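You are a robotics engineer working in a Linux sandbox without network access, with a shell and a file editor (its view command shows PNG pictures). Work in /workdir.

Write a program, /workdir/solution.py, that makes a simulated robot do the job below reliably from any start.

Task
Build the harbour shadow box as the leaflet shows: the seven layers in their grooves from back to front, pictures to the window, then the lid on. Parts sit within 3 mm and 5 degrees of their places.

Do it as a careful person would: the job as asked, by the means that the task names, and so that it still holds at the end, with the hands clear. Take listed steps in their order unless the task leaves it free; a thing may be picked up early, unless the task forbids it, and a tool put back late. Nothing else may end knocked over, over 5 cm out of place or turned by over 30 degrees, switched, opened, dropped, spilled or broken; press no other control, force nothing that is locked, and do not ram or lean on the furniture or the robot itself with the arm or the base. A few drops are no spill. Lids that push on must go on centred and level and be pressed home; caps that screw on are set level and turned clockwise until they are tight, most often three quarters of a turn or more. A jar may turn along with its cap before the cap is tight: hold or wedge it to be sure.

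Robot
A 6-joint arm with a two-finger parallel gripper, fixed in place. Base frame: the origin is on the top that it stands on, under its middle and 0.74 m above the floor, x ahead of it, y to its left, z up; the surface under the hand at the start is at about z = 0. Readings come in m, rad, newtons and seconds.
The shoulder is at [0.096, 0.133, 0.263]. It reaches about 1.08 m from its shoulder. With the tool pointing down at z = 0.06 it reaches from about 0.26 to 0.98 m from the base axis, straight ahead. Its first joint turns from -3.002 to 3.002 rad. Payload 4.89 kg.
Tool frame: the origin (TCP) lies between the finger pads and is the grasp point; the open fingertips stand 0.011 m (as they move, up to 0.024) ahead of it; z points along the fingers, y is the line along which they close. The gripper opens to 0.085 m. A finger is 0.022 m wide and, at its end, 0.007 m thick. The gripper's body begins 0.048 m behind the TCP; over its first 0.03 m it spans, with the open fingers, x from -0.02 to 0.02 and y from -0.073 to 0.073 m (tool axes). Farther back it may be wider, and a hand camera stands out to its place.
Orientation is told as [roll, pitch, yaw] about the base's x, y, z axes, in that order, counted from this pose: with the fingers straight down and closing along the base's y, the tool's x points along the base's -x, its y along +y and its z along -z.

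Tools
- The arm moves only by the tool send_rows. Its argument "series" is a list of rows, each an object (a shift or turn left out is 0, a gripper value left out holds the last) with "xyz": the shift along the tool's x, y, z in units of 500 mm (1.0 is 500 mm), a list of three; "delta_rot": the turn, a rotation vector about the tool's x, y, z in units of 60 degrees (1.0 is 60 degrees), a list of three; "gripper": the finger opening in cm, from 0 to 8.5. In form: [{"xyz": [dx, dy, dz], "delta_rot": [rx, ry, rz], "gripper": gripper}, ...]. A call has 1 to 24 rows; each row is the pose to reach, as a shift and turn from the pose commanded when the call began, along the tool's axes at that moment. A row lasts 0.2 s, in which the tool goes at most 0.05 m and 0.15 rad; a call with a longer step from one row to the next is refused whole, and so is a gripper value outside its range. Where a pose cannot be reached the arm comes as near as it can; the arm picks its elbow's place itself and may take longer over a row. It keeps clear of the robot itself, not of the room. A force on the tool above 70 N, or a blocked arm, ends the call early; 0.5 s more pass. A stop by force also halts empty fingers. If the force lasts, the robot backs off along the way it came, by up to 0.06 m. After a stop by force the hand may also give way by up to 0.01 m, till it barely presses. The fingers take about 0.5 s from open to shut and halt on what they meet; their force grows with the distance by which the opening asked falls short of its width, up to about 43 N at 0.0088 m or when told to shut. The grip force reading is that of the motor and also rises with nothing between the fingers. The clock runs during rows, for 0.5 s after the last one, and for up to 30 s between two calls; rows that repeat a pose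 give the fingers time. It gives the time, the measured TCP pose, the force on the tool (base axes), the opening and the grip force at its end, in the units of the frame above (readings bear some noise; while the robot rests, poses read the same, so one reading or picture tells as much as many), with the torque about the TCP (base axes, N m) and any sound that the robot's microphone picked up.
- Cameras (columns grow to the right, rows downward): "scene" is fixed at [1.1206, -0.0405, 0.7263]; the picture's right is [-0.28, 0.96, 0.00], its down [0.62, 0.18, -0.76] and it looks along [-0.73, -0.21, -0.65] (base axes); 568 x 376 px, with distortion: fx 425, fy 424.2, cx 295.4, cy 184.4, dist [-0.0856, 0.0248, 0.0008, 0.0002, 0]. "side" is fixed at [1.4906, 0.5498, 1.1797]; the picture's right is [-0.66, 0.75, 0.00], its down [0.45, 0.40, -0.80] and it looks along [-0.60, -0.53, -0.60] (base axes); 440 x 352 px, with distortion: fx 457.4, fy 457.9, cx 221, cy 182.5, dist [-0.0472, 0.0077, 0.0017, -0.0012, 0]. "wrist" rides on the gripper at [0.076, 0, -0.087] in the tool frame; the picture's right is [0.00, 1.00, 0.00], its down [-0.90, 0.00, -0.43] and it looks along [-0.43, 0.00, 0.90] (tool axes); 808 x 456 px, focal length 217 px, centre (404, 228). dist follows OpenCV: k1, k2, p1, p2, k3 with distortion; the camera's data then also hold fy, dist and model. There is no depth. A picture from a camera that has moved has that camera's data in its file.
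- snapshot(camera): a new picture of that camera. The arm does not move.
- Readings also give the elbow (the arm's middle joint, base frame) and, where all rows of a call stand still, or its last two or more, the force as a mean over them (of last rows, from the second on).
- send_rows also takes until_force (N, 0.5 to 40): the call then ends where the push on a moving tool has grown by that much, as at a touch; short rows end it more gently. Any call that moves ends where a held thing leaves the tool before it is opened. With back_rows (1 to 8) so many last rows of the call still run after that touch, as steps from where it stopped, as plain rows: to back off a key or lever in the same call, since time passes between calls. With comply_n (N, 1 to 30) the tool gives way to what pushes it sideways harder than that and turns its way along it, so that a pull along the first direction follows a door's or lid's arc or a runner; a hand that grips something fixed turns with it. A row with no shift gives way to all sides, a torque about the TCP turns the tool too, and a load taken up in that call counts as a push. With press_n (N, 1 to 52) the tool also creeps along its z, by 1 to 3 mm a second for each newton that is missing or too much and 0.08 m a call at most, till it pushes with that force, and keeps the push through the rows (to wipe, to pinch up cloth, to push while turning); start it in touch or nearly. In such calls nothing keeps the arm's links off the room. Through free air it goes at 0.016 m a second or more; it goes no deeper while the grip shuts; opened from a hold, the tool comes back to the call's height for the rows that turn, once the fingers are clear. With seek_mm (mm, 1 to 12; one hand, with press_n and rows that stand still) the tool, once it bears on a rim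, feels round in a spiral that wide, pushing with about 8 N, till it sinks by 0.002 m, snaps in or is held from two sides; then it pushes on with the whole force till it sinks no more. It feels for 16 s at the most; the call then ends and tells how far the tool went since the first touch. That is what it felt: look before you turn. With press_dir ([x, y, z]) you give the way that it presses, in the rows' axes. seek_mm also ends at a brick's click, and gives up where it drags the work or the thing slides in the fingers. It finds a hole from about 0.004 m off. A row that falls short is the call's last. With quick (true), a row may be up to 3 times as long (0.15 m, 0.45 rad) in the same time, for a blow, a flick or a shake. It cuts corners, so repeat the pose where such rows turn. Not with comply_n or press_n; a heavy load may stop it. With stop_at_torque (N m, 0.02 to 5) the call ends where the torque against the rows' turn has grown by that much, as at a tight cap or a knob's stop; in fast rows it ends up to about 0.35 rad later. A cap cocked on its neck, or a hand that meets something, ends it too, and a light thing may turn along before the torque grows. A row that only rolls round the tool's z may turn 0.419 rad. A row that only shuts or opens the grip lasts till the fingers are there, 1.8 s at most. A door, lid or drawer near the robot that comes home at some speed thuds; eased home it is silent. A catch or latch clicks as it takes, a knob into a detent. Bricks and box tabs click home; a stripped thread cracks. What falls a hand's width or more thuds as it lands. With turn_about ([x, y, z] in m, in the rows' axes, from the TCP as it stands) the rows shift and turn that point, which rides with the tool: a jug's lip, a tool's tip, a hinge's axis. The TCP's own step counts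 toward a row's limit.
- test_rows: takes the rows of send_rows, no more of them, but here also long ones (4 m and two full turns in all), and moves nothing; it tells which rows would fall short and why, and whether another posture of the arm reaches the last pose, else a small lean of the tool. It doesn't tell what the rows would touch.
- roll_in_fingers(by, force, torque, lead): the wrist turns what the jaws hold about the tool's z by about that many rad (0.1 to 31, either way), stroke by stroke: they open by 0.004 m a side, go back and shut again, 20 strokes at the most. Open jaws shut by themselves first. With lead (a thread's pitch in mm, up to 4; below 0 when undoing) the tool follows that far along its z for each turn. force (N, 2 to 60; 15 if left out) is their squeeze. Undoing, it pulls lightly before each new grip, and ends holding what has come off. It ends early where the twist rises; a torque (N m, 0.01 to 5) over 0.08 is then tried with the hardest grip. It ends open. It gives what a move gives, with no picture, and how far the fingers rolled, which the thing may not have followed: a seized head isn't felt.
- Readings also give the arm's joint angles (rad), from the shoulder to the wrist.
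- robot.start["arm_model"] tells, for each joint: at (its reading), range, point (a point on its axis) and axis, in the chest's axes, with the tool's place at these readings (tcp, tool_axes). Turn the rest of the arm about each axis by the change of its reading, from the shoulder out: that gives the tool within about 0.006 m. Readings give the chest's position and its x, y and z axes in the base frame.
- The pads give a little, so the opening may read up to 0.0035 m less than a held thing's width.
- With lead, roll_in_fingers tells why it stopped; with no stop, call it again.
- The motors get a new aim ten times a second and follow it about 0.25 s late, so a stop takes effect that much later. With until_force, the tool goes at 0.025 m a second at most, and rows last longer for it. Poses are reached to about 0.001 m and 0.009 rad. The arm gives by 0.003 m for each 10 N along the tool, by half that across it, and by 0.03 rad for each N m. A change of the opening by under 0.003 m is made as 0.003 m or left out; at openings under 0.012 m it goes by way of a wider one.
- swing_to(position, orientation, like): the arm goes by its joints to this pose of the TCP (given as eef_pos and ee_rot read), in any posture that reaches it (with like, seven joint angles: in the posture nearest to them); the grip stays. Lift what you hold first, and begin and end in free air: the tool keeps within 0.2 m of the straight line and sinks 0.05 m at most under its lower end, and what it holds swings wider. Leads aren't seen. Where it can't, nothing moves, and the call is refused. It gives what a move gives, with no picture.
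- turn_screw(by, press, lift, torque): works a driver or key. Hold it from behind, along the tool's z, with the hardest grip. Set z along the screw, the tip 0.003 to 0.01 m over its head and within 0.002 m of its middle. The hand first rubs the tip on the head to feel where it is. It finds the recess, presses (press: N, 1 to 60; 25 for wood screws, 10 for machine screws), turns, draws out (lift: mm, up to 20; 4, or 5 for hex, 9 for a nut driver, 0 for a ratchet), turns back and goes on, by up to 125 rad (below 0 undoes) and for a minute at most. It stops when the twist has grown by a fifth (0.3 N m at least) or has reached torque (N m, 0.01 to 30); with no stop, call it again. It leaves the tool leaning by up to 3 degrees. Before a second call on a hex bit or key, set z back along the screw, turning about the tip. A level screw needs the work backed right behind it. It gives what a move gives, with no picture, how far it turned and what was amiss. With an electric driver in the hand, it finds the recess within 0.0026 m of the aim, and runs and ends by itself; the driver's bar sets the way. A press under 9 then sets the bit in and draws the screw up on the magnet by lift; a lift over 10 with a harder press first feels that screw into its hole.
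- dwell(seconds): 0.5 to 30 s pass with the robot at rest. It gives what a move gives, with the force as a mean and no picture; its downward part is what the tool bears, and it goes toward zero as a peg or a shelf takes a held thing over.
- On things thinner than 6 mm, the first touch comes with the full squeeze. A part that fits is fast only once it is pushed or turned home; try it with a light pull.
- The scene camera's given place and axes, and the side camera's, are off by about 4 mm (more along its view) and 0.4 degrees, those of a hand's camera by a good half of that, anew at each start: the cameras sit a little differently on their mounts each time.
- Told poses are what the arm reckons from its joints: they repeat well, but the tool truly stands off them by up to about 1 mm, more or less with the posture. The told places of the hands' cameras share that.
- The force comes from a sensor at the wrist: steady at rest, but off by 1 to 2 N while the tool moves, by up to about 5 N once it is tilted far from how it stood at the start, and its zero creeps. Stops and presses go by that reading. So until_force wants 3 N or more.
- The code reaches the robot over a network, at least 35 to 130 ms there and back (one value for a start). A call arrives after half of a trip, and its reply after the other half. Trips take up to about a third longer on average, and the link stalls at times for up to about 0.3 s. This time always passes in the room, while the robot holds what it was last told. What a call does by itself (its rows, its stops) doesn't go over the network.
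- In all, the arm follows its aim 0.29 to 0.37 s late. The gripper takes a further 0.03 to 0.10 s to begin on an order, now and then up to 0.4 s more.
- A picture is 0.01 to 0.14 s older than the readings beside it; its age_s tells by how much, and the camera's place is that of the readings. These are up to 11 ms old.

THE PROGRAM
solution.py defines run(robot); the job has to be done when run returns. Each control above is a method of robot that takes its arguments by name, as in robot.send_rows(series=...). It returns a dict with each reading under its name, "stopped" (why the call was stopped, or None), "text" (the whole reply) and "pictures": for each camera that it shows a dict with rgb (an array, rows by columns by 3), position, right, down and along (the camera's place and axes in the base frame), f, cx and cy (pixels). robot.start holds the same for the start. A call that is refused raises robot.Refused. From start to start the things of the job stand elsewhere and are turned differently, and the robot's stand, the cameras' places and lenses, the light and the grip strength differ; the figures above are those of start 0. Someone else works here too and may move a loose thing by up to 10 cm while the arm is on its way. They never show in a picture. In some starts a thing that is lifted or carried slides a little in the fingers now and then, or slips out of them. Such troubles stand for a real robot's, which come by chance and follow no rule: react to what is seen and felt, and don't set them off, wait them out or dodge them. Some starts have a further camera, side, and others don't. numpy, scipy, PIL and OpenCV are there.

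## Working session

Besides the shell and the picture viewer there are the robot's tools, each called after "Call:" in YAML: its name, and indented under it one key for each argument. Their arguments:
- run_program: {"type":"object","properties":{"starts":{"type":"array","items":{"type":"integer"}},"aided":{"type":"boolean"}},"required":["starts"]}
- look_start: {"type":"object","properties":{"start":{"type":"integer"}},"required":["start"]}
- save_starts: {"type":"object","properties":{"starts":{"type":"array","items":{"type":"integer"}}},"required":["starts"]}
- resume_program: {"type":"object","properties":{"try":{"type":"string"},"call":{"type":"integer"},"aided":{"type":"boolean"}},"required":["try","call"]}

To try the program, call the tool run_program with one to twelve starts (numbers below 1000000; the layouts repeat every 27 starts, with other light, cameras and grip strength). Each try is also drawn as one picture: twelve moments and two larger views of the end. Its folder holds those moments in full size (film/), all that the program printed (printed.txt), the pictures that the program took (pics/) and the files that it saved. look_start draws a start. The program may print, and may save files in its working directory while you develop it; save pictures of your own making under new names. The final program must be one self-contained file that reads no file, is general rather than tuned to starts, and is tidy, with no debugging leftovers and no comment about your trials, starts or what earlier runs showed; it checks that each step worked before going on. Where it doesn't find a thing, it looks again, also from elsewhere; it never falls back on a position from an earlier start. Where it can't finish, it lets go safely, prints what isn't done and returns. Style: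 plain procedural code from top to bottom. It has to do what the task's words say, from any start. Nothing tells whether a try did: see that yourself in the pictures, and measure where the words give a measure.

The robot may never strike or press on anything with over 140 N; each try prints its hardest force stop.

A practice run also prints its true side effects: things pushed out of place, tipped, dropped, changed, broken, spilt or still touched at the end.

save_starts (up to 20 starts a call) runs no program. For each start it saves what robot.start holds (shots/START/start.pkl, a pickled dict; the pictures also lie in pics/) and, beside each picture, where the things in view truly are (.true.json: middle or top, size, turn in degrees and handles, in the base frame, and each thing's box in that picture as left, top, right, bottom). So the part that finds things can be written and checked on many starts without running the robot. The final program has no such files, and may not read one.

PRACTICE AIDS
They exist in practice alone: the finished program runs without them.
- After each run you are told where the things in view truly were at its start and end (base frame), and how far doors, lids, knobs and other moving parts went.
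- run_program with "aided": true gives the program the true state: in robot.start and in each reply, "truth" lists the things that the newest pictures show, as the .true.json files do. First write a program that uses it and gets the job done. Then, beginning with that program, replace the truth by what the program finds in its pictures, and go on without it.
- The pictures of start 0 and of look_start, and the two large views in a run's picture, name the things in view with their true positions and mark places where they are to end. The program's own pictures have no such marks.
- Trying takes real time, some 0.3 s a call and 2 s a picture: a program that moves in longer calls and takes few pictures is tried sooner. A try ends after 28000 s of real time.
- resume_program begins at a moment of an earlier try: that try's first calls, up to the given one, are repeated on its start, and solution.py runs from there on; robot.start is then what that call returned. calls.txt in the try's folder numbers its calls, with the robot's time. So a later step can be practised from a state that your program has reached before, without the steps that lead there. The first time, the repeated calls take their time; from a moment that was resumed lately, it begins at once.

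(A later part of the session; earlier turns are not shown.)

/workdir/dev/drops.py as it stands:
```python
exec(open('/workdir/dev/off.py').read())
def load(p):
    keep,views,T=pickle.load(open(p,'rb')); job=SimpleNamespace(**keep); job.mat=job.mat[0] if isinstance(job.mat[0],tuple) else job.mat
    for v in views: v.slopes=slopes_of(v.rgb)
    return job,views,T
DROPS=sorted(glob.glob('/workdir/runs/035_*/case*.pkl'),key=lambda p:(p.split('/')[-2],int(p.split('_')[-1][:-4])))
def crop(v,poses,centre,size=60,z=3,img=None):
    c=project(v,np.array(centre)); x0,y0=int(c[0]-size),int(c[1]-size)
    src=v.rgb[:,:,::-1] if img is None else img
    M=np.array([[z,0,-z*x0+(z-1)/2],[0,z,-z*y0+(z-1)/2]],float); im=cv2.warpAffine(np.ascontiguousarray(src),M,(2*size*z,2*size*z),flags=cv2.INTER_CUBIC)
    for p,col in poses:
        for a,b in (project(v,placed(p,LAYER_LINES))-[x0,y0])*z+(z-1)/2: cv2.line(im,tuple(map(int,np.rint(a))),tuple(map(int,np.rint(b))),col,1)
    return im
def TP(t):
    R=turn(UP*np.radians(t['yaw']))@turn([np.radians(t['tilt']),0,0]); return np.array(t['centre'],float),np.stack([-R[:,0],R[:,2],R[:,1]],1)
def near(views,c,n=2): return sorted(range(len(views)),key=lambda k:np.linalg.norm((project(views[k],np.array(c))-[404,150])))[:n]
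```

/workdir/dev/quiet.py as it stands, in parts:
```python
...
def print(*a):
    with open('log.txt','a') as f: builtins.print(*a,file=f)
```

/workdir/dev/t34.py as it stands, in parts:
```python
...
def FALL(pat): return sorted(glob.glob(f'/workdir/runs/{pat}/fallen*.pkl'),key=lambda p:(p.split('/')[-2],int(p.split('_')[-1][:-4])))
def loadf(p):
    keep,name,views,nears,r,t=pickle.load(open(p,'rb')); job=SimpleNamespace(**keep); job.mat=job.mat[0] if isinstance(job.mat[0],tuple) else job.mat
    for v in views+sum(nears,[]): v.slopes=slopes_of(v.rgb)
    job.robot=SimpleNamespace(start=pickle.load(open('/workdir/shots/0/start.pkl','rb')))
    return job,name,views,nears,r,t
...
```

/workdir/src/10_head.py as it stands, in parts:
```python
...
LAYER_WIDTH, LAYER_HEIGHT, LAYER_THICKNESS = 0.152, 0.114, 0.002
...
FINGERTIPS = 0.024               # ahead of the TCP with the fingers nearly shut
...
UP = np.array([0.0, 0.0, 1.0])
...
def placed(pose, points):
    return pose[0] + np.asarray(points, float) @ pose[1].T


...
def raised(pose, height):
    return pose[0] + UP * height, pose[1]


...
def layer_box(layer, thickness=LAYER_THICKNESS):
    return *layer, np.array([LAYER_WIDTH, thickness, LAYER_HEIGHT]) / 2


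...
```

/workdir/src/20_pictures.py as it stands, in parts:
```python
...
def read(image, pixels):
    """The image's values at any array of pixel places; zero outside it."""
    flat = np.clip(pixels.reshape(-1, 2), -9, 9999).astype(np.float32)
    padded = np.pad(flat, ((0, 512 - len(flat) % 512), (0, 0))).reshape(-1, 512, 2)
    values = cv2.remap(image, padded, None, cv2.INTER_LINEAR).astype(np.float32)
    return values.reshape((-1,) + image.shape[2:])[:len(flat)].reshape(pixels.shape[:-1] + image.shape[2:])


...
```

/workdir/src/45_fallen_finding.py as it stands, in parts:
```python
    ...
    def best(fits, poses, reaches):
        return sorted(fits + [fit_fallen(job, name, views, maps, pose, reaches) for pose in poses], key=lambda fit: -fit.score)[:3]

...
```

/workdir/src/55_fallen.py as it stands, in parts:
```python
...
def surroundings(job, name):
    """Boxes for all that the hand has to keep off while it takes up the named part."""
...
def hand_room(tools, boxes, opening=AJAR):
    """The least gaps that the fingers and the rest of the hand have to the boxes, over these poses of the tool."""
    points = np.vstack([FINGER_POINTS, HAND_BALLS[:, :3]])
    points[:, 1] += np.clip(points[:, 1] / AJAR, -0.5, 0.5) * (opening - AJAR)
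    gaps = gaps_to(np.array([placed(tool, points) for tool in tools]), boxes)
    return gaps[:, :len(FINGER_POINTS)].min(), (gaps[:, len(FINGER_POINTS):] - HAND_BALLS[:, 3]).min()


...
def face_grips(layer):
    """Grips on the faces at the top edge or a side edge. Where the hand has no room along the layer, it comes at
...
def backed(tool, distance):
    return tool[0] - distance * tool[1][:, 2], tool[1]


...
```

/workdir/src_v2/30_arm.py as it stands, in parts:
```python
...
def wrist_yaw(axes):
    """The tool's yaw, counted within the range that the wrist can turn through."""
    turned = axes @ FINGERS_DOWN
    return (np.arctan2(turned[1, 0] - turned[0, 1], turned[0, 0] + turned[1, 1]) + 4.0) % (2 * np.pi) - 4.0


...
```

```bash
cd /workdir; cat src/60_lid.py src/90_run.py dev/devnote.py dev/x10.py dev/x10_cfg.py dev/t34.py dev/t44.py
```

```text
# ---------------------------------------------------------------- the lid

def holds_lid(job):
    return 0.015 < job.reply["gripper_width"] < 0.03


def is_level(lid):
    return lid[1][2, 2] > 0.97


def look_at_lid(job, lid):
    """The lid's pose from close views; None where it isn't there."""
    outward = np.arctan2(lid[0][1], lid[0][0])
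    yaw = (yaw_of(lid[1]) - outward + np.pi / 2) % np.pi - np.pi / 2 + outward
    spots = [lid[0] + turn(UP * yaw) @ [0.07, side, 0] for side in (-0.03, 0.03)]
    if is_level(lid):
        views = [look_from(job, *at_height((spot, tool_axes(yaw, LID_LEANS[0])), max(CLEAR_HEIGHT, lid[0][2] + 0.08))) for spot in spots]
    else:
        views = look_near(job, placed(lid, LID_LINES[:, 0]))
    boxes = obstacles(job) if lid[0][2] < job.case[0][2] - 0.02 else []
    lid, share = fit_pose(views, lid, lid_model, [0.004, 0.004, 0.003, 0.02, 0.02, 0.03], (6, 3, 1.5), boxes)
    note("lid close", lid[0], turn_between(np.eye(3), lid[1]), share)
    return lid if share > 0.7 and looks_like_lid(views, lid, boxes) else None


def locate_lid(job):
    """Looks where the lid last lay, then all over the mat and round it."""
    lid = job.lid and look_at_lid(job, job.lid)
    for _ in range(3):
        if lid is None:
            guess = find_fallen_lid(job, [look_from(job, *first.tool) for first in job.first_views])
            lid = guess and look_at_lid(job, guess)
    if lid is None:
        raise GiveUp("the lid was not found")
    return lid


def way_out(job, lid, tool):
    """The shortest level shift that takes the lid from under the robot's base plate and keeps it off the case."""
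    outline = placed(lid, spread(LID_LINES, 12, 0).reshape(-1, 3))
    shifts = plane_grid((0, 0), 0.2, 0.0, 0.01).reshape(-1, 3)
    room = min(0.02, gap_to(outline, case_box(job.case)).min() - 0.001)
    for shift in shifts[np.argsort(np.linalg.norm(shifts, axis=1))]:
        swept = outline + np.linspace(0, 1, 12)[:, None, None] * shift
        if gap_to(swept[-1] * [1, 1, 0] + UP * BASE_PLATE[0][2], BASE_PLATE).min() > 0.009 and (
                np.linalg.norm(shift) < 0.005 or
                gap_to(swept, case_box(job.case)).min() > room
                and elbow_is_clear(job, at_height((tool[0] + shift, tool[1]), CLEAR_HEIGHT + 0.02))
                and in_reach(job, (tool[0] + shift, tool[1]))):
            note("way out", shift)
            return shift
    raise GiveUp("the lid cannot be got from under the robot's base")


def way_to_case(job, start, lid, held):
    """The lid's seat on the case, and the tool's way from the start to just above it."""
    flip = turn(UP * np.pi * (lid[1][:, 0] @ job.case[1][:, 0] < 0))
    seat = chained(job.case, (UP * (LID_TOP - LID_PLUG), flip))
    hover = raised(chained(seat, held), 0.03)
    if is_level(lid):
        return seat, [at_height(start, max(start[0][2], hover[0][2])), hover]
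    return seat, [chained(at_height(pose, TURNING_HEIGHT + 0.02), held) for pose in (lid, (lid[0], seat[1]), seat)] + [hover]


def plan_lid_grip(job, lid):
    """The tool's pose for a grip on the knob with which the arm can take the lid to the case, the hand clear of everything."""
    boxes = surroundings(job, "lid")
    outward = turn(UP * np.pi * (lid[1][0, 0] < 0))
    for swing, lean in product(LID_SWINGS, LID_LEANS):
        axes = outward @ tool_axes(swing, lean)
        held = UP * (0.004 + 0.011 * abs(sin(lean))) - FINGERTIPS * axes[:, 2], axes
        grasp = chained(lid, held)
        way = [raised((grasp[0] + 0.035 * lid[1][:, 2], grasp[1]), height) for height in (0.11, 0.07, 0.03, 0)] + [grasp]
        onward = way_to_case(job, grasp, lid, held)[1]
        if (grasp[1][2, 2] < -0.6 and min(hand_room(way, boxes, LID_OPENING)) > 0.004
                and all(elbow_is_clear(job, tool) for tool in way[::2] + onward[1:])
                and in_reach(job, *way, raised(grasp, -0.005), *onward, raised(onward[-1], -0.04))):
            note("lid grip", swing, lean)
            return grasp
    raise GiveUp("the lid lies where the hand cannot get at it")


def take_lid(job, lid):
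    """Grips the lid by its knob and lifts it."""
    grasp = plan_lid_grip(job, lid)
    if move(job, *way_to(job, (grasp[0] + 0.035 * lid[1][:, 2], grasp[1]), CLEAR_HEIGHT), grip=LID_OPENING, step=0.03):
        return False
    move(job, grasp, until_force=6)
    set_grip(job, 0)
    if not holds_lid(job):
        return False
    job.held = chained(inverse(lid), tool_pose(job))
    lifted = raised(grasp, 0.03)
    return not move(job, lifted, (lifted[0] + way_out(job, lid, lifted), grasp[1]), step=0.012)


def set_lid_on_case(job):
    """Lowers the held lid into the opening and presses it home."""
    held = job.held
    seat, way = way_to_case(job, job.aim, chained(job.aim, inverse(held)), held)
    if move(job, *way, step=0.03, turn_step=0.1, rests=1) or not holds_lid(job):
        return
    view = snapshot(job)
    lid, share = fit_pose([view], chained(tool_pose(job), inverse(held)), lid_model,
                          [0.003, 0.001, 0.003, 0.002, 0.004, 0.02], (8, 4, 1.5))
    seen = chained(inverse(lid), tool_pose(job))
    note("lid in hand", (seen[0] - held[0]) * 1000, turn_between(held[1], seen[1]), share)
    if share > 0.4:
        held = seen
    home = chained(seat, held)
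    if move(job, raised(home, 0.012), step=0.02):
        return
    move(job, raised(home, -0.008), until_force=10)
    note("lid down", (tool_pose(job)[0] - home[0]) * 1000, job.reply["ft_force"], job.reply["torque"])
    job.lid = seat


def lid_is_on(job):
    corners = placed(inverse(job.case), placed(job.lid, LID_LINES[:, 0]))
    misses = np.abs(corners) - [CASE_LENGTH / 2, CASE_DEPTH / 2, LID_TOP - LID_PLUG]
    note("lid misses", misses.T * 1000)
    return np.abs(misses).max() < 0.0028


def install_lid(job):
    """Takes the lid from wherever it is, as often as it takes to get it on."""
    job.lid = locate_lid(job)
    for _ in range(6):
        spy_lid(job)
        if take_lid(job, job.lid):
            set_lid_on_case(job)
        set_grip(job, LID_OPENING)
        job.lid = locate_lid(job)
        if lid_is_on(job):
            return
    raise GiveUp("the lid could not be put on")


# ---------------------------------------------------------------- the job

def let_go_safely(job):
    """Sets a held layer back into its stand, or the lid back where it was, and opens the fingers."""
    if job.reply["gripper_width"] < 0.001 or job.reply["grip_force"] < 10:
        return
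    home = job.lid if job.todo == ["lid"] else job.homes.get(job.todo[0], job.last_known)
    rest = chained(home, job.held)
    if np.linalg.norm(rest[0] - job.aim[0]) > 0.04:
        move(job, *way_to(job, raised(rest, 0.03), rest[0][2] + 0.17), step=0.03)
    for aside in (0, 0.001, -0.001, 0.002, -0.002):
        spot = rest[0] + aside * home[1][:, 1], rest[1]
        move(job, raised(spot, 0.02), step=0.01)
        move(job, spot, until_force=4)
        if job.aim[0][2] < rest[0][2] + 0.005:
            break
    set_grip(job, job.reply["gripper_width"] + 0.02)


def run(robot):
    job = SimpleNamespace(robot=robot, reply=robot.start, mount=np.zeros(6), searches=0, todo=[*PAINTS, "lid"])
    job.aim = tool_pose(job)
    try:
        set_grip(job, AJAR)
        find_parts(job, find_case(job))
        for groove, name in enumerate(PAINTS):
            install_layer(job, name, groove)
            job.todo.remove(name)
        install_lid(job)
        print("The shadow box is built.")
    except (GiveUp, robot.Refused) as trouble:
        let_go_safely(job)
        print(f"Stopped: {trouble}. Not done: {', '.join(job.todo)}.")
    move(job, at_height(job.aim, max(job.aim[0][2], LOOK_HEIGHT)))


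def note(*items):
    with open("log.txt", "a") as f:
        print(f"[{CLOCK[0]:.0f}|{CLOCK[1]}|{CLOCK[2]}]", *[np.array2string(np.asarray(x), precision=4, suppress_small=True, max_line_width=200) if isinstance(x, (np.ndarray, list)) else round(float(x), 3) if isinstance(x, (float, np.floating)) else x for x in items], file=f)


CLOCK = [0.0, 0, 0]
_run = run


class Spy:
    def __init__(self, robot):
        self._robot = robot
        self.start = robot.start
        self.Refused = robot.Refused

    def __getattr__(self, name):
        def call(**kw):
            r = getattr(self._robot, name)(**kw)
            CLOCK[1] += 1
            if name == "snapshot":
                CLOCK[2] += 1
            CLOCK[0] = r.get("time_s", CLOCK[0])
            if name == "send_rows" and (r["stopped"] or "out of reach" in r["text"]):
                note("STOP", r["eef_pos"], r["ee_rot"], r["ft_force"], r["gripper_width"], r["grip_force"], (r["stopped"] or "reach " + r["text"][r["text"].index("out of reach"):].replace("\n", " ") + str(r["joint angles"]))[:60 if r["stopped"] else 300])
            if name == "test_rows" and "fall short" in r["text"]:
                note("TEST", len(kw["series"]), r["text"].replace("\n", " ")[:130])
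            if "leant" in r.get("text", "") or r.get("elbow", [0])[0] < -0.08:
                note("Error LEANT", r["eef_pos"], r["elbow"], [l for l in r["text"].splitlines() if "leant" in l])
            return r
        return call


def run(robot):
    import traceback
    try:
        _run(Spy(robot))
    except Exception:
        note(traceback.format_exc())
        print("EXCEPTION")


def save_state(job, tag="state"):
    import pickle
    keep = {k: v for k, v in vars(job).items() if k not in ("robot", "reply")}
    pickle.dump((CLOCK[1], keep), open(f"{tag}_{CLOCK[1]}.pkl", "wb"))


def true_of(job, name, camera="scene"):
    for cam in (camera, "wrist"):
        for t in job.robot.snapshot(camera=cam).get("truth", []):
            if name in t["name"]:
                return t


AIDED = [False]


def truth_now(job, name):
    if "truth" not in job.robot.start:
        return None
    for t in job.reply.get("truth") or []:
        pass
    return true_of(job, name)


def TP(t):
    R = turn(UP * np.radians(t["yaw"])) @ turn([np.radians(t["tilt"]), 0, 0])
    return np.array(t["centre"], float), np.stack([-R[:, 0], R[:, 2], R[:, 1]], 1)


def spy_held(job, name, thought):
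    t = truth_now(job, name)
    if t:
        note("   TRUE slide", (np.array(t["centre"]) - thought[0]) @ thought[1] * 1000, t["foot_top_z"][1] - t["foot_top_z"][0], t["tilt"], TP(t)[1][:, 1] @ thought[1][:, 1])


def spy_found(job, name, layer):
    if is_standing(job, layer):
        return
    t = truth_now(job, name)
    if t:
        note("   TRUE found", name, t["centre"], t["yaw"], t["tilt"], t["foot_top_z"], "off", (np.array(t["centre"]) - layer[0]) @ layer[1] * 1000, "n,u", (TP(t)[1] * layer[1]).sum(0)[1:])


def spy_lid(job):
    t = truth_now(job, "lid")
    if t:
        note("   TRUE lid", t["centre"], t["yaw"], t["tilt"], t["foot_top_z"], "seen", job.lid[0], job.lid[1][:, 2])


exec(open("/workdir/dev/x8.py").read())
exec(open("/workdir/dev/x10_cfg.py").read())
_arm_drop = arm_drop


def arm_drop(job, name):
    first = not PLAN
    if first:
        _arm_drop(job, "none")
        PLAN["names"] = list(NAMES)
    if name in PLAN["names"]:
        PLAN["names"].remove(name)
        PLAN["open"] = 0.7
        PLAN["call"] = int(PLAN["rng"].choice(CALLS))


_install_layer = install_layer


def install_layer(job, name, groove):
    if groove >= STOP_AFTER:
        raise GiveUp("test over")
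    _install_layer(job, name, groove)
NAMES, CALLS, STOP_AFTER = ["sun"], [1], 1
MOST = 6
exec(open('/workdir/dev/drops.py').read()); QUIET[0]=True
def FALL(pat): return sorted(glob.glob(f'/workdir/runs/{pat}/fallen*.pkl'),key=lambda p:(p.split('/')[-2],int(p.split('_')[-1][:-4])))
def loadf(p):
    keep,name,views,nears,r,t=pickle.load(open(p,'rb')); job=SimpleNamespace(**keep); job.mat=job.mat[0] if isinstance(job.mat[0],tuple) else job.mat
    for v in views+sum(nears,[]): v.slopes=slopes_of(v.rgb)
    job.robot=SimpleNamespace(start=pickle.load(open('/workdir/shots/0/start.pkl','rb')))
    return job,name,views,nears,r,t
def refind(p):
    global look_near
    job,name,views,nears,r,t=loadf(p); it=iter(nears+nears[-1:])
    look_near=lambda job,layer: next(it)
    t0=time.time(); n=find_fallen(job,name,views)
    f=lambda r: 'None' if r is None else f"{np.round((np.array(t['centre'])-r[0])@r[1]*1000)} {(TP(t)[1]*r[1]).sum(0)[1:]}"
    print(p[14:-4],name,t['tilt'],'was',f(r),'now',f(n),'%.0fs'%(time.time()-t0))
    return job,name,n
in_reach=lambda job,*p: True
if __name__=='__main__' and sys.argv[1:]:
    ps=FALL(sys.argv[1])
    for i in map(int,sys.argv[2:]) if sys.argv[2:] else range(len(ps)):
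        job,name,n=refind(ps[i])
        if n is not None:
            QUIET[0]=False
            try:
                g=plan_grip(job,name,n,[]); job.aim=g.path[-1]; t0=time.time(); print('    opening',g.opening,way_clear(job,name,g.held,(0.006,0.02,0.035))*1000,time.time()-t0)
            except GiveUp as e: print(e)
            QUIET[0]=True
exec(open('/workdir/dev/t34.py').read().split("if __name__")[0])
job,name,views,nears,r,t=loadf(FALL('038_start45')[0])
layer=r; boxes=surroundings(job,name); n=0
from collections import Counter
C=Counter()
for grip in face_grips(layer):
    grasp=grip.path[0]; tips=placed(grip.held,UP*FINGERTIPS)
    key=('side%+d'%np.sign(tips[0]) if LAYER_WIDTH/2-abs(tips[0])<LAYER_HEIGHT/2-tips[2] else 'top')
    if grasp[1][2, 2] > 0.1 or not -3.6 < wrist_yaw(grasp[1]) < 1.85: C[key,'yaw']+=1; continue
    grip.start = backed(grasp, 0.035)
    fingers, hand = hand_room([backed(grasp, back) for back in (0.02, 0.01, 0)] + [grip.start], boxes, grip.opening)
    if not(fingers > grip.finger_room and hand > 0.002): C[key,'room',fingers>0.001,hand>0.002]+=1; continue
    descent = [raised(grip.start, height) for height in np.arange(0.015, 0.12, 0.015)]
    hand = min(hand, hand_room([grasp], [layer_box(layer)])[1], *hand_room(descent, boxes + [layer_box(layer)]),hand_room(grip.path[-1:], boxes, grip.opening)[1])
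    if hand<=0.002: C[key,'descent']+=1; continue
    C[key,'ok']+=1
    print(key,tips*1000,grip.held[1][:,2],grasp[1][:,2],round(wrist_yaw(grasp[1]),2),round(grip.cost,2),round(fingers*1000,1),round(hand*1000,1),[ (int(arm_is_clear(job,grasp,boxes)),round(wrist_yaw(r[1]),1)) for r in upright_on_rim(job,grip.held)])
print(C)
print(job.robot.start['arm_model']['range'])
```

```bash
cd /workdir; ls runs/041_start55 runs/041_start55/film | head -60; cat dev/x8.py; for s in 041_start55 041_start63 041_start59 038_start45; do python3 dev/t34.py $s 2>&1 | cut -c1-250; done
```

```text
runs/041_start55:
calls.txt
fallen_69.pkl
film
film.png
log.txt
pics
printed.txt
solution.py

runs/041_start55/film:
00_0s.png
01_7s.png
02_17s.png
03_32s.png
04_45s.png
05_58s.png
06_70s.png
07_75s.png
08_86s.png
09_123s.png
10_146s.png
11_152s.png


N_LAYERS, P_LID = 3, 0.3
_find_fallen, _look_near, _take_layer, _take_lid, _find_lid = find_fallen, look_near, take_layer, take_lid, find_lid
PLAN = {}
MOST = 24
DUMP = {}


def arm_drop(job, name):
    if not PLAN:
        rng = np.random.default_rng(int(job.robot.start["pictures"]["scene"]["rgb"].sum()))
        PLAN.update(rng=rng, names=[str(n) for n in rng.choice(list(PAINTS), N_LAYERS, replace=False)] + ["lid"] * int(rng.random() < P_LID), call=None)
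        note("PLAN", *PLAN["names"])
        inner = job.robot._robot.send_rows

        def send_rows(series, **kw):
            if PLAN["call"] is not None:
                PLAN["call"] -= 1
                if PLAN["call"] == 0:
                    PLAN["call"] = None
                    at = int(PLAN["rng"].integers(0, min(MOST, max(len(series) - 1, 1))))
                    series = [dict(row, gripper=0 if k < at else PLAN["open"]) for k, row in enumerate((series + series[-1:])[:at + 2])]
                    r = dict(inner(series=series[:24]))
                    r["stopped"] = f"stopped in row {at}: SELF DROP the held thing left the tool"
                    r["gripper_width"] = 0.0
                    return r
            return inner(series=series, **kw)

        job.robot._robot = Passing(job.robot._robot, send_rows)
    if name in PLAN["names"]:
        PLAN["names"].remove(name)
        PLAN["open"] = 3.2 if name == "lid" else 0.7
        PLAN["call"] = 1 if name == "lid" else int(PLAN["rng"].choice([1, 2, 4, 5], p=[0.64, 0.12, 0.04, 0.2]))


class Passing:
    def __init__(self, robot, send_rows):
        self._inner, self.send_rows = robot, send_rows

    def __getattr__(self, name):
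        return getattr(self._inner, name)


def take_layer(job, layer):
    ok = _take_layer(job, layer)
    if ok:
        arm_drop(job, job.todo[0])
    return ok


def take_lid(job, lid):
    ok = _take_lid(job, lid)
    if ok:
        arm_drop(job, "lid")
    return ok


def strip(views):
    return [SimpleNamespace(**{**vars(v), "slopes": None}) for v in views]


def look_near(job, layer):
    views = _look_near(job, layer)
    DUMP["near"].append(strip(views))
    return views


def find_fallen(job, name, views):
    import pickle
    DUMP["near"] = []
    keep = {k: v for k, v in vars(job).items() if k not in ("robot", "reply")}
    k = CLOCK[1]
    r = _find_fallen(job, name, views)
    pickle.dump((keep, name, strip(views), DUMP["near"], r, truth_now(job, name)), open(f"fallen_{k}.pkl", "wb"))
    return r


def find_lid(job, views, guesses=()):
    import pickle
    r = _find_lid(job, views, guesses)
    if job.todo == ["lid"]:
        t = truth_now(job, "lid")
        note("   TRUE lid lies", t and (t["centre"], t["yaw"], t["tilt"], t["foot_top_z"]), "found", r and r[0])
        pickle.dump(({k: v for k, v in vars(job).items() if k not in ("robot", "reply")}, strip(views), r, t), open(f"lid_{CLOCK[1]}.pkl", "wb"))
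    return r
041_start55/fallen_69 sun 180 was [-0. -0.  1.] [1. 1.] now [-0.  0.  0.] [1. 1.] 27s
    RECOVER grip 0 0 4 3.523 [2.1 9. ] [0.07 0.   0.02] [-1.  0.  0.] [-0.64  0.01 -0.77] 1.578 0.95
    opening 0.024 [ 0. -8. 35.] 1.8918392658233643
041_start63/fallen_69 sun 180 was [ 1. -1.  3.] [1. 1.] now [ 1. -1.  3.] [1. 1.] 25s
    RECOVER grip 0 0 4 3.409 [1.96 7.41] [-0.06  0.   -0.04] [1. 0. 0.] [ 0.64  0.   -0.77] -1.601 1.26
    opening 0.024 [ 0.  0. 20.] 2.0549914836883545
041_start59/fallen_69 sun 164 was [ 0. -0.  1.] [1. 1.] now [ 0. -0.  1.] [1. 1.] 26s
    RECOVER grip 2 2 4 2.977 [ 9.4  13.14] [0.06 0.   0.02] [-0.97  0.   -0.26] [-0.73 -0.08 -0.68] 1.816 0.949
    opening 0.024 [-8. -8. 35.] 1.8288865089416504
038_start45/fallen_69 sun 180 was [-0. -0. -0.] [1. 1.] now [-0. -0. -0.] [1. 1.] 25s
    RECOVER grip 0 0 4 3.599 [1.07 9.45] [-0.07  0.    0.03] [1. 0. 0.] [ 0.64  0.01 -0.77] -1.574 0.951
    opening 0.024 [ 0. -8. 35.] 1.9199764728546143
```

```bash
cd /workdir; python3 - <<'E'
import cv2,glob,numpy as np
ims=[]
for s in ('041_start55','041_start63','041_start59','038_start45'):
    f=sorted(glob.glob(f'runs/{s}/film/*.png'))[-1]
    im=cv2.imread(f); print(im.shape)
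    ims.append(cv2.resize(im,(800,int(800*im.shape[0]/im.shape[1]))))
h=min(i.shape[0] for i in ims)
cv2.imwrite('v/a.png',np.vstack([np.hstack([i[:h] for i in ims[:2]]),np.hstack([i[:h] for i in ims[2:]])]))
E
for s in 041_start55 041_start63 041_start59 038_start45; do echo $s; grep -c TEST runs/$s/log.txt; grep TEST runs/$s/log.txt | cut -c1-200 | head -4; grep 'TRUE found' runs/$s/log.txt; done
```

```text
(400, 640, 3)
(400, 640, 3)
(400, 640, 3)
(400, 640, 3)
041_start55
5
[129|81|38] TEST 23 would fall short: row 17, 18, 20, 21 (row 17: joint 6 at its end (1 is at the shoulder); short by 0.005 m and 0.07 rad; another po
[129|82|38] TEST 23 would fall short: row 17, 18, 19, 20, 21 (row 17: the arm would meet the robot's body; short by 0.008 m and 0.07 rad; another post
[129|83|38] TEST 23 would fall short: row 17, 18, 19, 20, 21, 22 (row 17: the arm would meet the robot's body; short by 0.025 m and 0.209 rad; another
[129|84|38] TEST 23 would fall short: row 17, 19, 20, 21 (row 17: joint 5 at its end (1 is at the shoulder); short by 0.012 m and 0.105 rad; another p
[129|79|38]    TRUE found sun [ 0.256 -0.421  0.026] -180.0 180 [0.025 0.027] off [-0.4734 -0.379   1.0445] n,u [0.9998 0.9998]
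041_start63
6
[123|80|38] TEST 10 would fall short: row 8, 9, 10 (row 8: the arm would meet the robot's body; short by 0.086 m and 0.0 rad; another posture of the a
[123|81|38] TEST 10 would fall short: row 6, 7, 8, 9, 10 (row 6: joint 6 at its end (1 is at the shoulder); short by 0.031 m and 0.384 rad; another po
[123|82|38] TEST 10 would fall short: row 7, 8, 9, 10 (row 7: the arm would meet the robot's body; short by 0.01 m and 0.14 rad; no clear posture reac
[123|83|38] TEST 10 would fall short: row 6, 7, 8, 9, 10 (row 6: joint 6 at its end (1 is at the shoulder); short by 0.033 m and 0.489 rad; no clear p
[123|79|38]    TRUE found sun [ 0.252 -0.426  0.026] 179.0 180 [0.025 0.027] off [ 0.5483 -1.4203  2.9784] n,u [0.9997 0.9997]
041_start59
19
[129|80|38] TEST 10 would fall short: row 5 (row 5: joint 6 at its end (1 is at the shoulder); short by 0.001 m and 0.052 rad; another posture of the 
[129|83|38] TEST 10 would fall short: row 6, 7, 8, 9, 10 (row 6: joint 6 at its end (1 is at the shoulder); short by 0.017 m and 0.192 rad; no clear p
[129|84|38] TEST 10 would fall short: row 6, 7, 8, 9, 10 (row 6: the arm would meet the robot's body; short by 0.017 m and 0.262 rad; no clear posture
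[129|86|38] TEST 23 would fall short: row 17, 18, 20, 21 (row 17: joint 6 at its end (1 is at the shoulder); short by 0.004 m and 0.07 rad; another po
[129|79|38]    TRUE found sun [ 0.205 -0.367  0.032] -180.0 164 [0.014 0.05 ] off [ 0.134  -0.2458  0.8233] n,u [0.9998 1.    ]
038_start45
4
[127|80|38] TEST 23 would fall short: row 17, 18, 20, 21 (row 17: joint 6 at its end (1 is at the shoulder); short by 0.005 m and 0.087 rad; another p
[127|81|38] TEST 23 would fall short: row 19, 20 (row 19: joint 6 at its end (1 is at the shoulder); short by 0.0 m and 0.244 rad; another posture of 
[127|82|38] TEST 23 would fall short: row 17, 18, 20, 21 (row 17: joint 6 at its end (1 is at the shoulder); short by 0.005 m and 0.087 rad; another p
[127|83|38] TEST 23 would fall short: row 19, 20 (row 19: joint 6 at its end (1 is at the shoulder); short by 0.0 m and 0.244 rad; another posture of 
[127|79|38]    TRUE found sun [ 0.204 -0.371  0.026] -180.0 180 [0.025 0.027] off [-0.1288 -0.3298 -0.4967] n,u [0.9999 0.9999]
```

View /workdir/v/a.png

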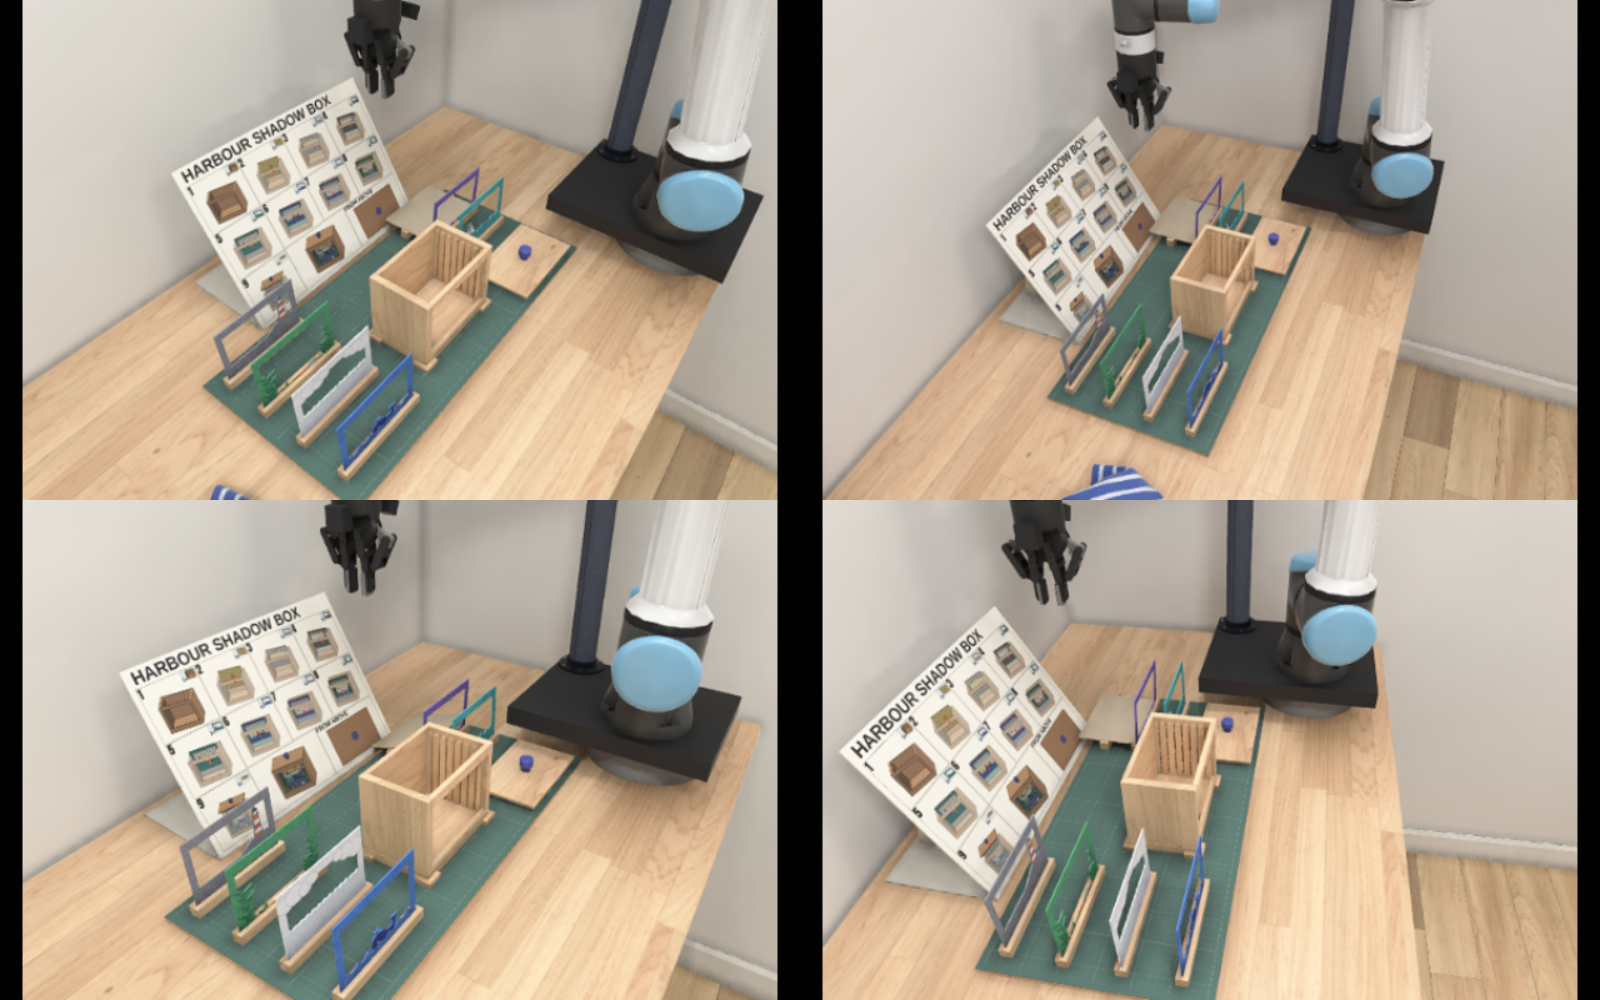

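```bash
cd /workdir; cat > dev/t46.py <<'E'
exec(open('/workdir/dev/t34.py').read().split("if __name__")[0])
from collections import Counter
for s in sys.argv[1:]:
    job,name,views,nears,r,t=loadf(FALL(s)[0])
    layer=r; boxes=surroundings(job,name)
    print(s,layer[0],layer[1][:,2],'case',job.case[0],'leaflet',job.leaflet[0])
    C=Counter(); best={}
    for grip in face_grips(layer):
        grasp=grip.path[0]; tips=placed(grip.held,UP*FINGERTIPS)
        key=('side%+d'%np.sign(tips[0]) if LAYER_WIDTH/2-abs(tips[0])<LAYER_HEIGHT/2-tips[2] else 'top', 'cam+y' if grasp[1][1,0]>0 else 'cam-y')
        if grasp[1][2, 2] > 0.1 or not -3.6 < wrist_yaw(grasp[1]) < 1.85: C[key,'yaw']+=1; continue
        grip.start = backed(grasp, 0.035)
        fingers, hand = hand_room([backed(grasp, back) for back in (0.02, 0.01, 0)] + [grip.start], boxes, grip.opening)
        descent = [raised(grip.start, height) for height in np.arange(0.015, 0.12, 0.015)]
        h2=(hand_room([grasp], [layer_box(layer)])[1], *hand_room(descent, boxes + [layer_box(layer)]),hand_room(grip.path[-1:], boxes, grip.opening)[1])
        best.setdefault(key,[]).append((min(fingers,hand,*h2),fingers,hand,h2,tips,grasp))
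    for key,l in best.items():
        l.sort(key=lambda a:-a[0])
        for m,f,h,h2,tips,grasp in l[:3]:
            print('  ',key,np.round(np.array([f,h,*h2])*1000,1),np.round(tips*1000),grasp[1][:,2],round(wrist_yaw(grasp[1]),2))
E
python3 dev/t46.py 041_start55 041_start63 041_start59 038_start45
```

```text
041_start55 [ 0.26 -0.42  0.03] [-0.    1.    0.02] case [ 0.48 -0.25  0.15] leaflet [ 0.46 -0.54  0.14]
   ('side+1', 'cam-y') [ 1.7  8.5 25.  17.3 16.5 21.9] [66.  0. 31.] [-0.64  0.01 -0.77] 1.58
   ('side+1', 'cam-y') [ 1.5  8.3 25.  27.4 26.3 30.8] [66.  0. 21.] [-0.64  0.01 -0.77] 1.58
   ('side+1', 'cam-y') [ 0.1  6.9 20.6 16.8 15.2 20.3] [62.  0. 31.] [-0.64  0.01 -0.77] 1.58
   ('side+1', 'cam+y') [ 0.7  6.2 25.  24.8 27.2 62. ] [ 66.   0. -31.] [-0.64  0.01 -0.77] -1.56
   ('side+1', 'cam+y') [-0.5  4.5 22.9 29.8  4.5 65.2] [ 66.   0. -33.] [-0.62 -0.25 -0.75] -1.47
   ('side+1', 'cam+y') [-0.8  5.4 20.6 24.  26.4 60.5] [ 62.   0. -31.] [-0.64  0.01 -0.77] -1.56
   ('top', 'cam+y') [-5.7 -3.  15.9 -4.   6.5 -5.6] [-48.   0.  50.] [ 0.71 -0.44 -0.55] -2.85
   ('top', 'cam+y') [ -5.1 -10.7  19.7  -3.8  -8.   -7.4] [-50.   0.  48.] [ 0.5  -0.54 -0.67] -2.95
   ('top', 'cam+y') [ -5.7 -12.   15.9  -3.9  -4.4 -11.3] [-34.   0.  50.] [ 0.71 -0.44 -0.55] -2.85
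   ('top', 'cam-y') [-5.7 -3.  15.9 -4.   6.5 -5.6] [-48.   0.  50.] [ 0.71 -0.44 -0.55] 0.29
   ('top', 'cam-y') [ -5.7 -12.   15.9  -3.9  -4.4 -11.3] [-34.   0.  50.] [ 0.71 -0.44 -0.55] 0.29
   ('top', 'cam-y') [ -6.  -10.6  18.   -4.    5.3 -12.4] [-48.   0.  50.] [ 0.71 -0.53 -0.46] 0.37
   ('side-1', 'cam+y') [ 1.5  3.4 19.5 24.1 26.8 42.3] [-67.   0. -46.] [ 0.56 -0.49 -0.67] -1.77
   ('side-1', 'cam+y') [ 1.   8.6 25.  16.5 15.4 21.3] [-66.   0.  31.] [ 0.65  0.01 -0.76] -1.58
   ('side-1', 'cam+y') [ 0.8  8.4 25.  26.7 25.3 30.2] [-66.   0.  21.] [ 0.65  0.01 -0.76] -1.58
   ('side-1', 'cam-y') [ 1.5  3.4 19.5 24.1 34.6 53.9] [-67.   0. -46.] [ 0.56 -0.49 -0.67] 1.37
   ('side-1', 'cam-y') [ 1.   8.6 25.  16.5 15.4 21.3] [-66.   0.  31.] [ 0.65  0.01 -0.76] 1.57
   ('side-1', 'cam-y') [ 0.8  8.4 25.  26.7 25.3 30.2] [-66.   0.  21.] [ 0.65  0.01 -0.76] 1.57
041_start63 [ 0.25 -0.43  0.02] [0.02 1.   0.02] case [ 0.48 -0.26  0.15] leaflet [ 0.46 -0.55  0.14]
   ('side+1', 'cam-y') [ 0.9  3.  19.5 21.8 24.6 52.7] [ 67.   0. -36.] [-0.57 -0.47 -0.67] 1.75
   ('side+1', 'cam-y') [ 0.6  7.3 25.  14.1 13.1 19. ] [66.  0. 41.] [-0.64  0.03 -0.77] 1.56
   ('side+1', 'cam-y') [ 0.4  7.1 25.  24.3 23.  27.8] [66.  0. 31.] [-0.64  0.03 -0.77] 1.56
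   ('side+1', 'cam+y') [-0.5  2.8 25.  22.2 22.8 60.3] [ 66.   0. -31.] [-0.64  0.03 -0.77] -1.58
   ('side+1', 'cam+y') [-0.5  6.1 25.  29.9 31.7 69.2] [ 66.   0. -21.] [-0.64  0.03 -0.77] -1.58
   ('side+1', 'cam+y') [-1.7  4.1 22.9 26.1  4.1 64.3] [ 66.   0. -23.] [-0.63 -0.23 -0.75] -1.49
   ('top', 'cam+y') [-7.  -3.4 15.9 -3.8 11.3 -1.4] [-48.   0.  50.] [ 0.7  -0.46 -0.55] -2.87
   ('top', 'cam+y') [ -5.  -10.6  16.   -3.1  16.2 -11.1] [-46.   0.  52.] [ 0.86 -0.39 -0.33] -2.65
   ('top', 'cam+y') [ -6.4 -11.3  12.4  -3.5  16.2 -11.1] [-43.   0.  50.] [ 0.86 -0.39 -0.33] -2.65
   ('top', 'cam-y') [-7.  -1.5 15.9 -3.8 11.3 -1.4] [-48.   0.  50.] [ 0.7  -0.46 -0.55] 0.27
   ('top', 'cam-y') [ -5.  -10.6  16.   -3.1  16.2 -11.1] [-46.   0.  52.] [ 0.86 -0.39 -0.33] 0.49
   ('top', 'cam-y') [ -6.4 -11.3  12.4  -3.5  16.2 -11.1] [-43.   0.  50.] [ 0.86 -0.39 -0.33] 0.49
   ('side-1', 'cam+y') [ 4.6  4.  19.5 26.9 30.1 40.6] [-67.   0. -46.] [ 0.55 -0.5  -0.67] -1.79
   ('side-1', 'cam+y') [ 3.6  7.4 22.9 32.1 52.6 62.9] [-66.   0. -44.] [ 0.62 -0.26 -0.74] -1.7
   ('side-1', 'cam+y') [ 2.7  2.3 24.4 30.4 42.7 42.3] [-66.   0. -44.] [ 0.74 -0.26 -0.63] -1.73
   ('side-1', 'cam-y') [ 4.6  4.  19.5 26.9 38.  54.6] [-67.   0. -46.] [ 0.55 -0.5  -0.67] 1.35
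   ('side-1', 'cam-y') [ 3.6  7.4 22.9 32.1 53.8 76.6] [-66.   0. -44.] [ 0.62 -0.26 -0.74] 1.45
   ('side-1', 'cam-y') [ 2.7  2.3 24.4 30.4 42.7 59.3] [-66.   0. -44.] [ 0.74 -0.26 -0.63] 1.42
041_start59 [ 0.2  -0.37  0.03] [-0.    0.96  0.27] case [ 0.43 -0.2   0.15] leaflet [ 0.42 -0.5   0.14]
   ('side+1', 'cam-y') [10.3 14.7 24.4 25.6 19.8 38.8] [66.  0. 18.] [-0.73 -0.08 -0.68] 1.82
   ('side+1', 'cam-y') [10.1 22.1 22.9 24.9 25.6 51.8] [66.  0. 18.] [-0.61 -0.05 -0.79] 1.76
   ('side+1', 'cam-y') [ 9.4 13.1 20.7 24.7 20.2 38.8] [62.  0. 17.] [-0.73 -0.08 -0.68] 1.82
   ('side+1', 'cam+y') [11.1 10.5 25.  31.9 36.5 57.9] [66.  0. 21.] [-0.63  0.21 -0.75] -1.47
   ('side+1', 'cam+y') [10.  10.  20.6 30.2 35.1 56. ] [62.  0. 21.] [-0.63  0.21 -0.75] -1.47
   ('side+1', 'cam+y') [ 9.8  6.5 26.4 32.7 20.9 45.5] [66.  0. 21.] [-0.75  0.18 -0.63] -1.44
   ('top', 'cam-y') [-3.9  1.7 12.4 -3.  10.1 -1.6] [-43.   0.  50.] [ 0.87 -0.28 -0.4 ] 0.35
   ('top', 'cam-y') [-4.   5.2 16.  -3.6  8.3 -2.6] [-46.   0.  52.] [ 0.87 -0.28 -0.4 ] 0.35
   ('top', 'cam-y') [-4.  -3.3 15.9 -3.9  9.9  7.2] [-48.   0.  50.] [ 0.72 -0.29 -0.63] 0.17
   ('top', 'cam+y') [-3.9  1.7 12.4 -3.  10.1 -1.6] [-43.   0.  50.] [ 0.87 -0.28 -0.4 ] -2.79
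   ('top', 'cam+y') [-4.   5.2 16.  -3.6  8.3 -2.6] [-46.   0.  52.] [ 0.87 -0.28 -0.4 ] -2.79
   ('top', 'cam+y') [-4.  -3.3 15.9 -3.9  9.9  7.2] [-48.   0.  50.] [ 0.72 -0.29 -0.63] -2.97
   ('side-1', 'cam+y') [ 9.5 19.2 22.9 24.4 25.3 50.4] [-66.   0.  18.] [ 0.64 -0.05 -0.77] -1.76
   ('side-1', 'cam+y') [ 8.7 12.2 24.4 25.2 28.9 38.3] [-66.   0.  18.] [ 0.75 -0.08 -0.65] -1.82
   ('side-1', 'cam+y') [ 8.6 16.7 25.  31.4 40.9 56.6] [-66.   0.  21.] [ 0.66  0.21 -0.72] -1.67
   ('side-1', 'cam-y') [ 9.5 19.2 22.9 24.4 25.3 50.4] [-66.   0.  18.] [ 0.64 -0.05 -0.77] 1.38
   ('side-1', 'cam-y') [ 8.7 12.2 24.4 25.2 28.9 38.3] [-66.   0.  18.] [ 0.75 -0.08 -0.65] 1.32
   ('side-1', 'cam-y') [ 8.6 16.7 25.  31.4 40.9 56.6] [-66.   0.  21.] [ 0.66  0.21 -0.72] 1.47
038_start45 [ 0.2  -0.37  0.03] [-0.    1.    0.01] case [ 0.43 -0.2   0.15] leaflet [ 0.44 -0.5   0.14]
   ('side+1', 'cam-y') [ 1.4  8.1 25.  16.4 15.1 20.4] [66.  0. 31.] [-0.64  0.01 -0.77] 1.57
   ('side+1', 'cam-y') [ 1.3  8.  25.  26.6 24.9 29.2] [66.  0. 21.] [-0.64  0.01 -0.77] 1.57
   ('side+1', 'cam-y') [-0.2  6.5 20.6 16.1 13.9 18.7] [62.  0. 31.] [-0.64  0.01 -0.77] 1.57
   ('side+1', 'cam+y') [ 0.8  7.5 25.  26.6 29.5 64.2] [ 66.   0. -31.] [-0.64  0.01 -0.77] -1.57
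   ('side+1', 'cam+y') [-0.4  3.1 22.9 29.1  3.1 64.5] [ 66.   0. -33.] [-0.62 -0.25 -0.74] -1.47
   ('side+1', 'cam+y') [-0.7  5.9 20.6 25.7 28.7 62.6] [ 62.   0. -31.] [-0.64  0.01 -0.77] -1.57
   ('top', 'cam+y') [-5.5 -5.7 15.9 -4.  -4.6 -7.2] [-48.   0.  50.] [ 0.71 -0.45 -0.55] -2.85
   ('top', 'cam+y') [ -5.5 -10.5  15.9  -3.9  -4.8  -9.8] [-34.   0.  50.] [ 0.71 -0.45 -0.55] -2.85
   ('top', 'cam+y') [ -5.5 -14.3  15.9  -3.8  -6.8 -13.7] [-20.   0.  50.] [ 0.71 -0.45 -0.55] -2.85
   ('top', 'cam-y') [-5.5 -5.7 15.9 -4.  -4.6 -7.2] [-48.   0.  50.] [ 0.71 -0.45 -0.55] 0.29
   ('top', 'cam-y') [ -5.5 -11.2  15.9  -3.9  -4.8  -9.8] [-34.   0.  50.] [ 0.71 -0.45 -0.55] 0.29
   ('top', 'cam-y') [ -5.5 -20.4  15.9  -3.8  -6.8 -13.7] [-20.   0.  50.] [ 0.71 -0.45 -0.55] 0.29
   ('side-1', 'cam+y') [ 1.8  4.2 19.5 24.7 27.6 42.2] [-67.   0. -46.] [ 0.56 -0.49 -0.67] -1.77
   ('side-1', 'cam+y') [ 1.1  9.4 25.  15.5 14.4 19.6] [-66.   0.  31.] [ 0.64  0.01 -0.76] -1.57
   ('side-1', 'cam+y') [ 1.   9.5 25.  25.7 24.1 28.4] [-66.   0.  21.] [ 0.64  0.01 -0.76] -1.57
   ('side-1', 'cam-y') [ 1.8  4.2 19.5 24.7 35.8 53. ] [-67.   0. -46.] [ 0.56 -0.49 -0.67] 1.37
   ('side-1', 'cam-y') [ 1.1  9.4 25.  15.5 14.4 19.6] [-66.   0.  31.] [ 0.64  0.01 -0.76] 1.57
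   ('side-1', 'cam-y') [ 1.   9.5 25.  25.7 24.1 28.4] [-66.   0.  21.] [ 0.64  0.01 -0.76] 1.57
```

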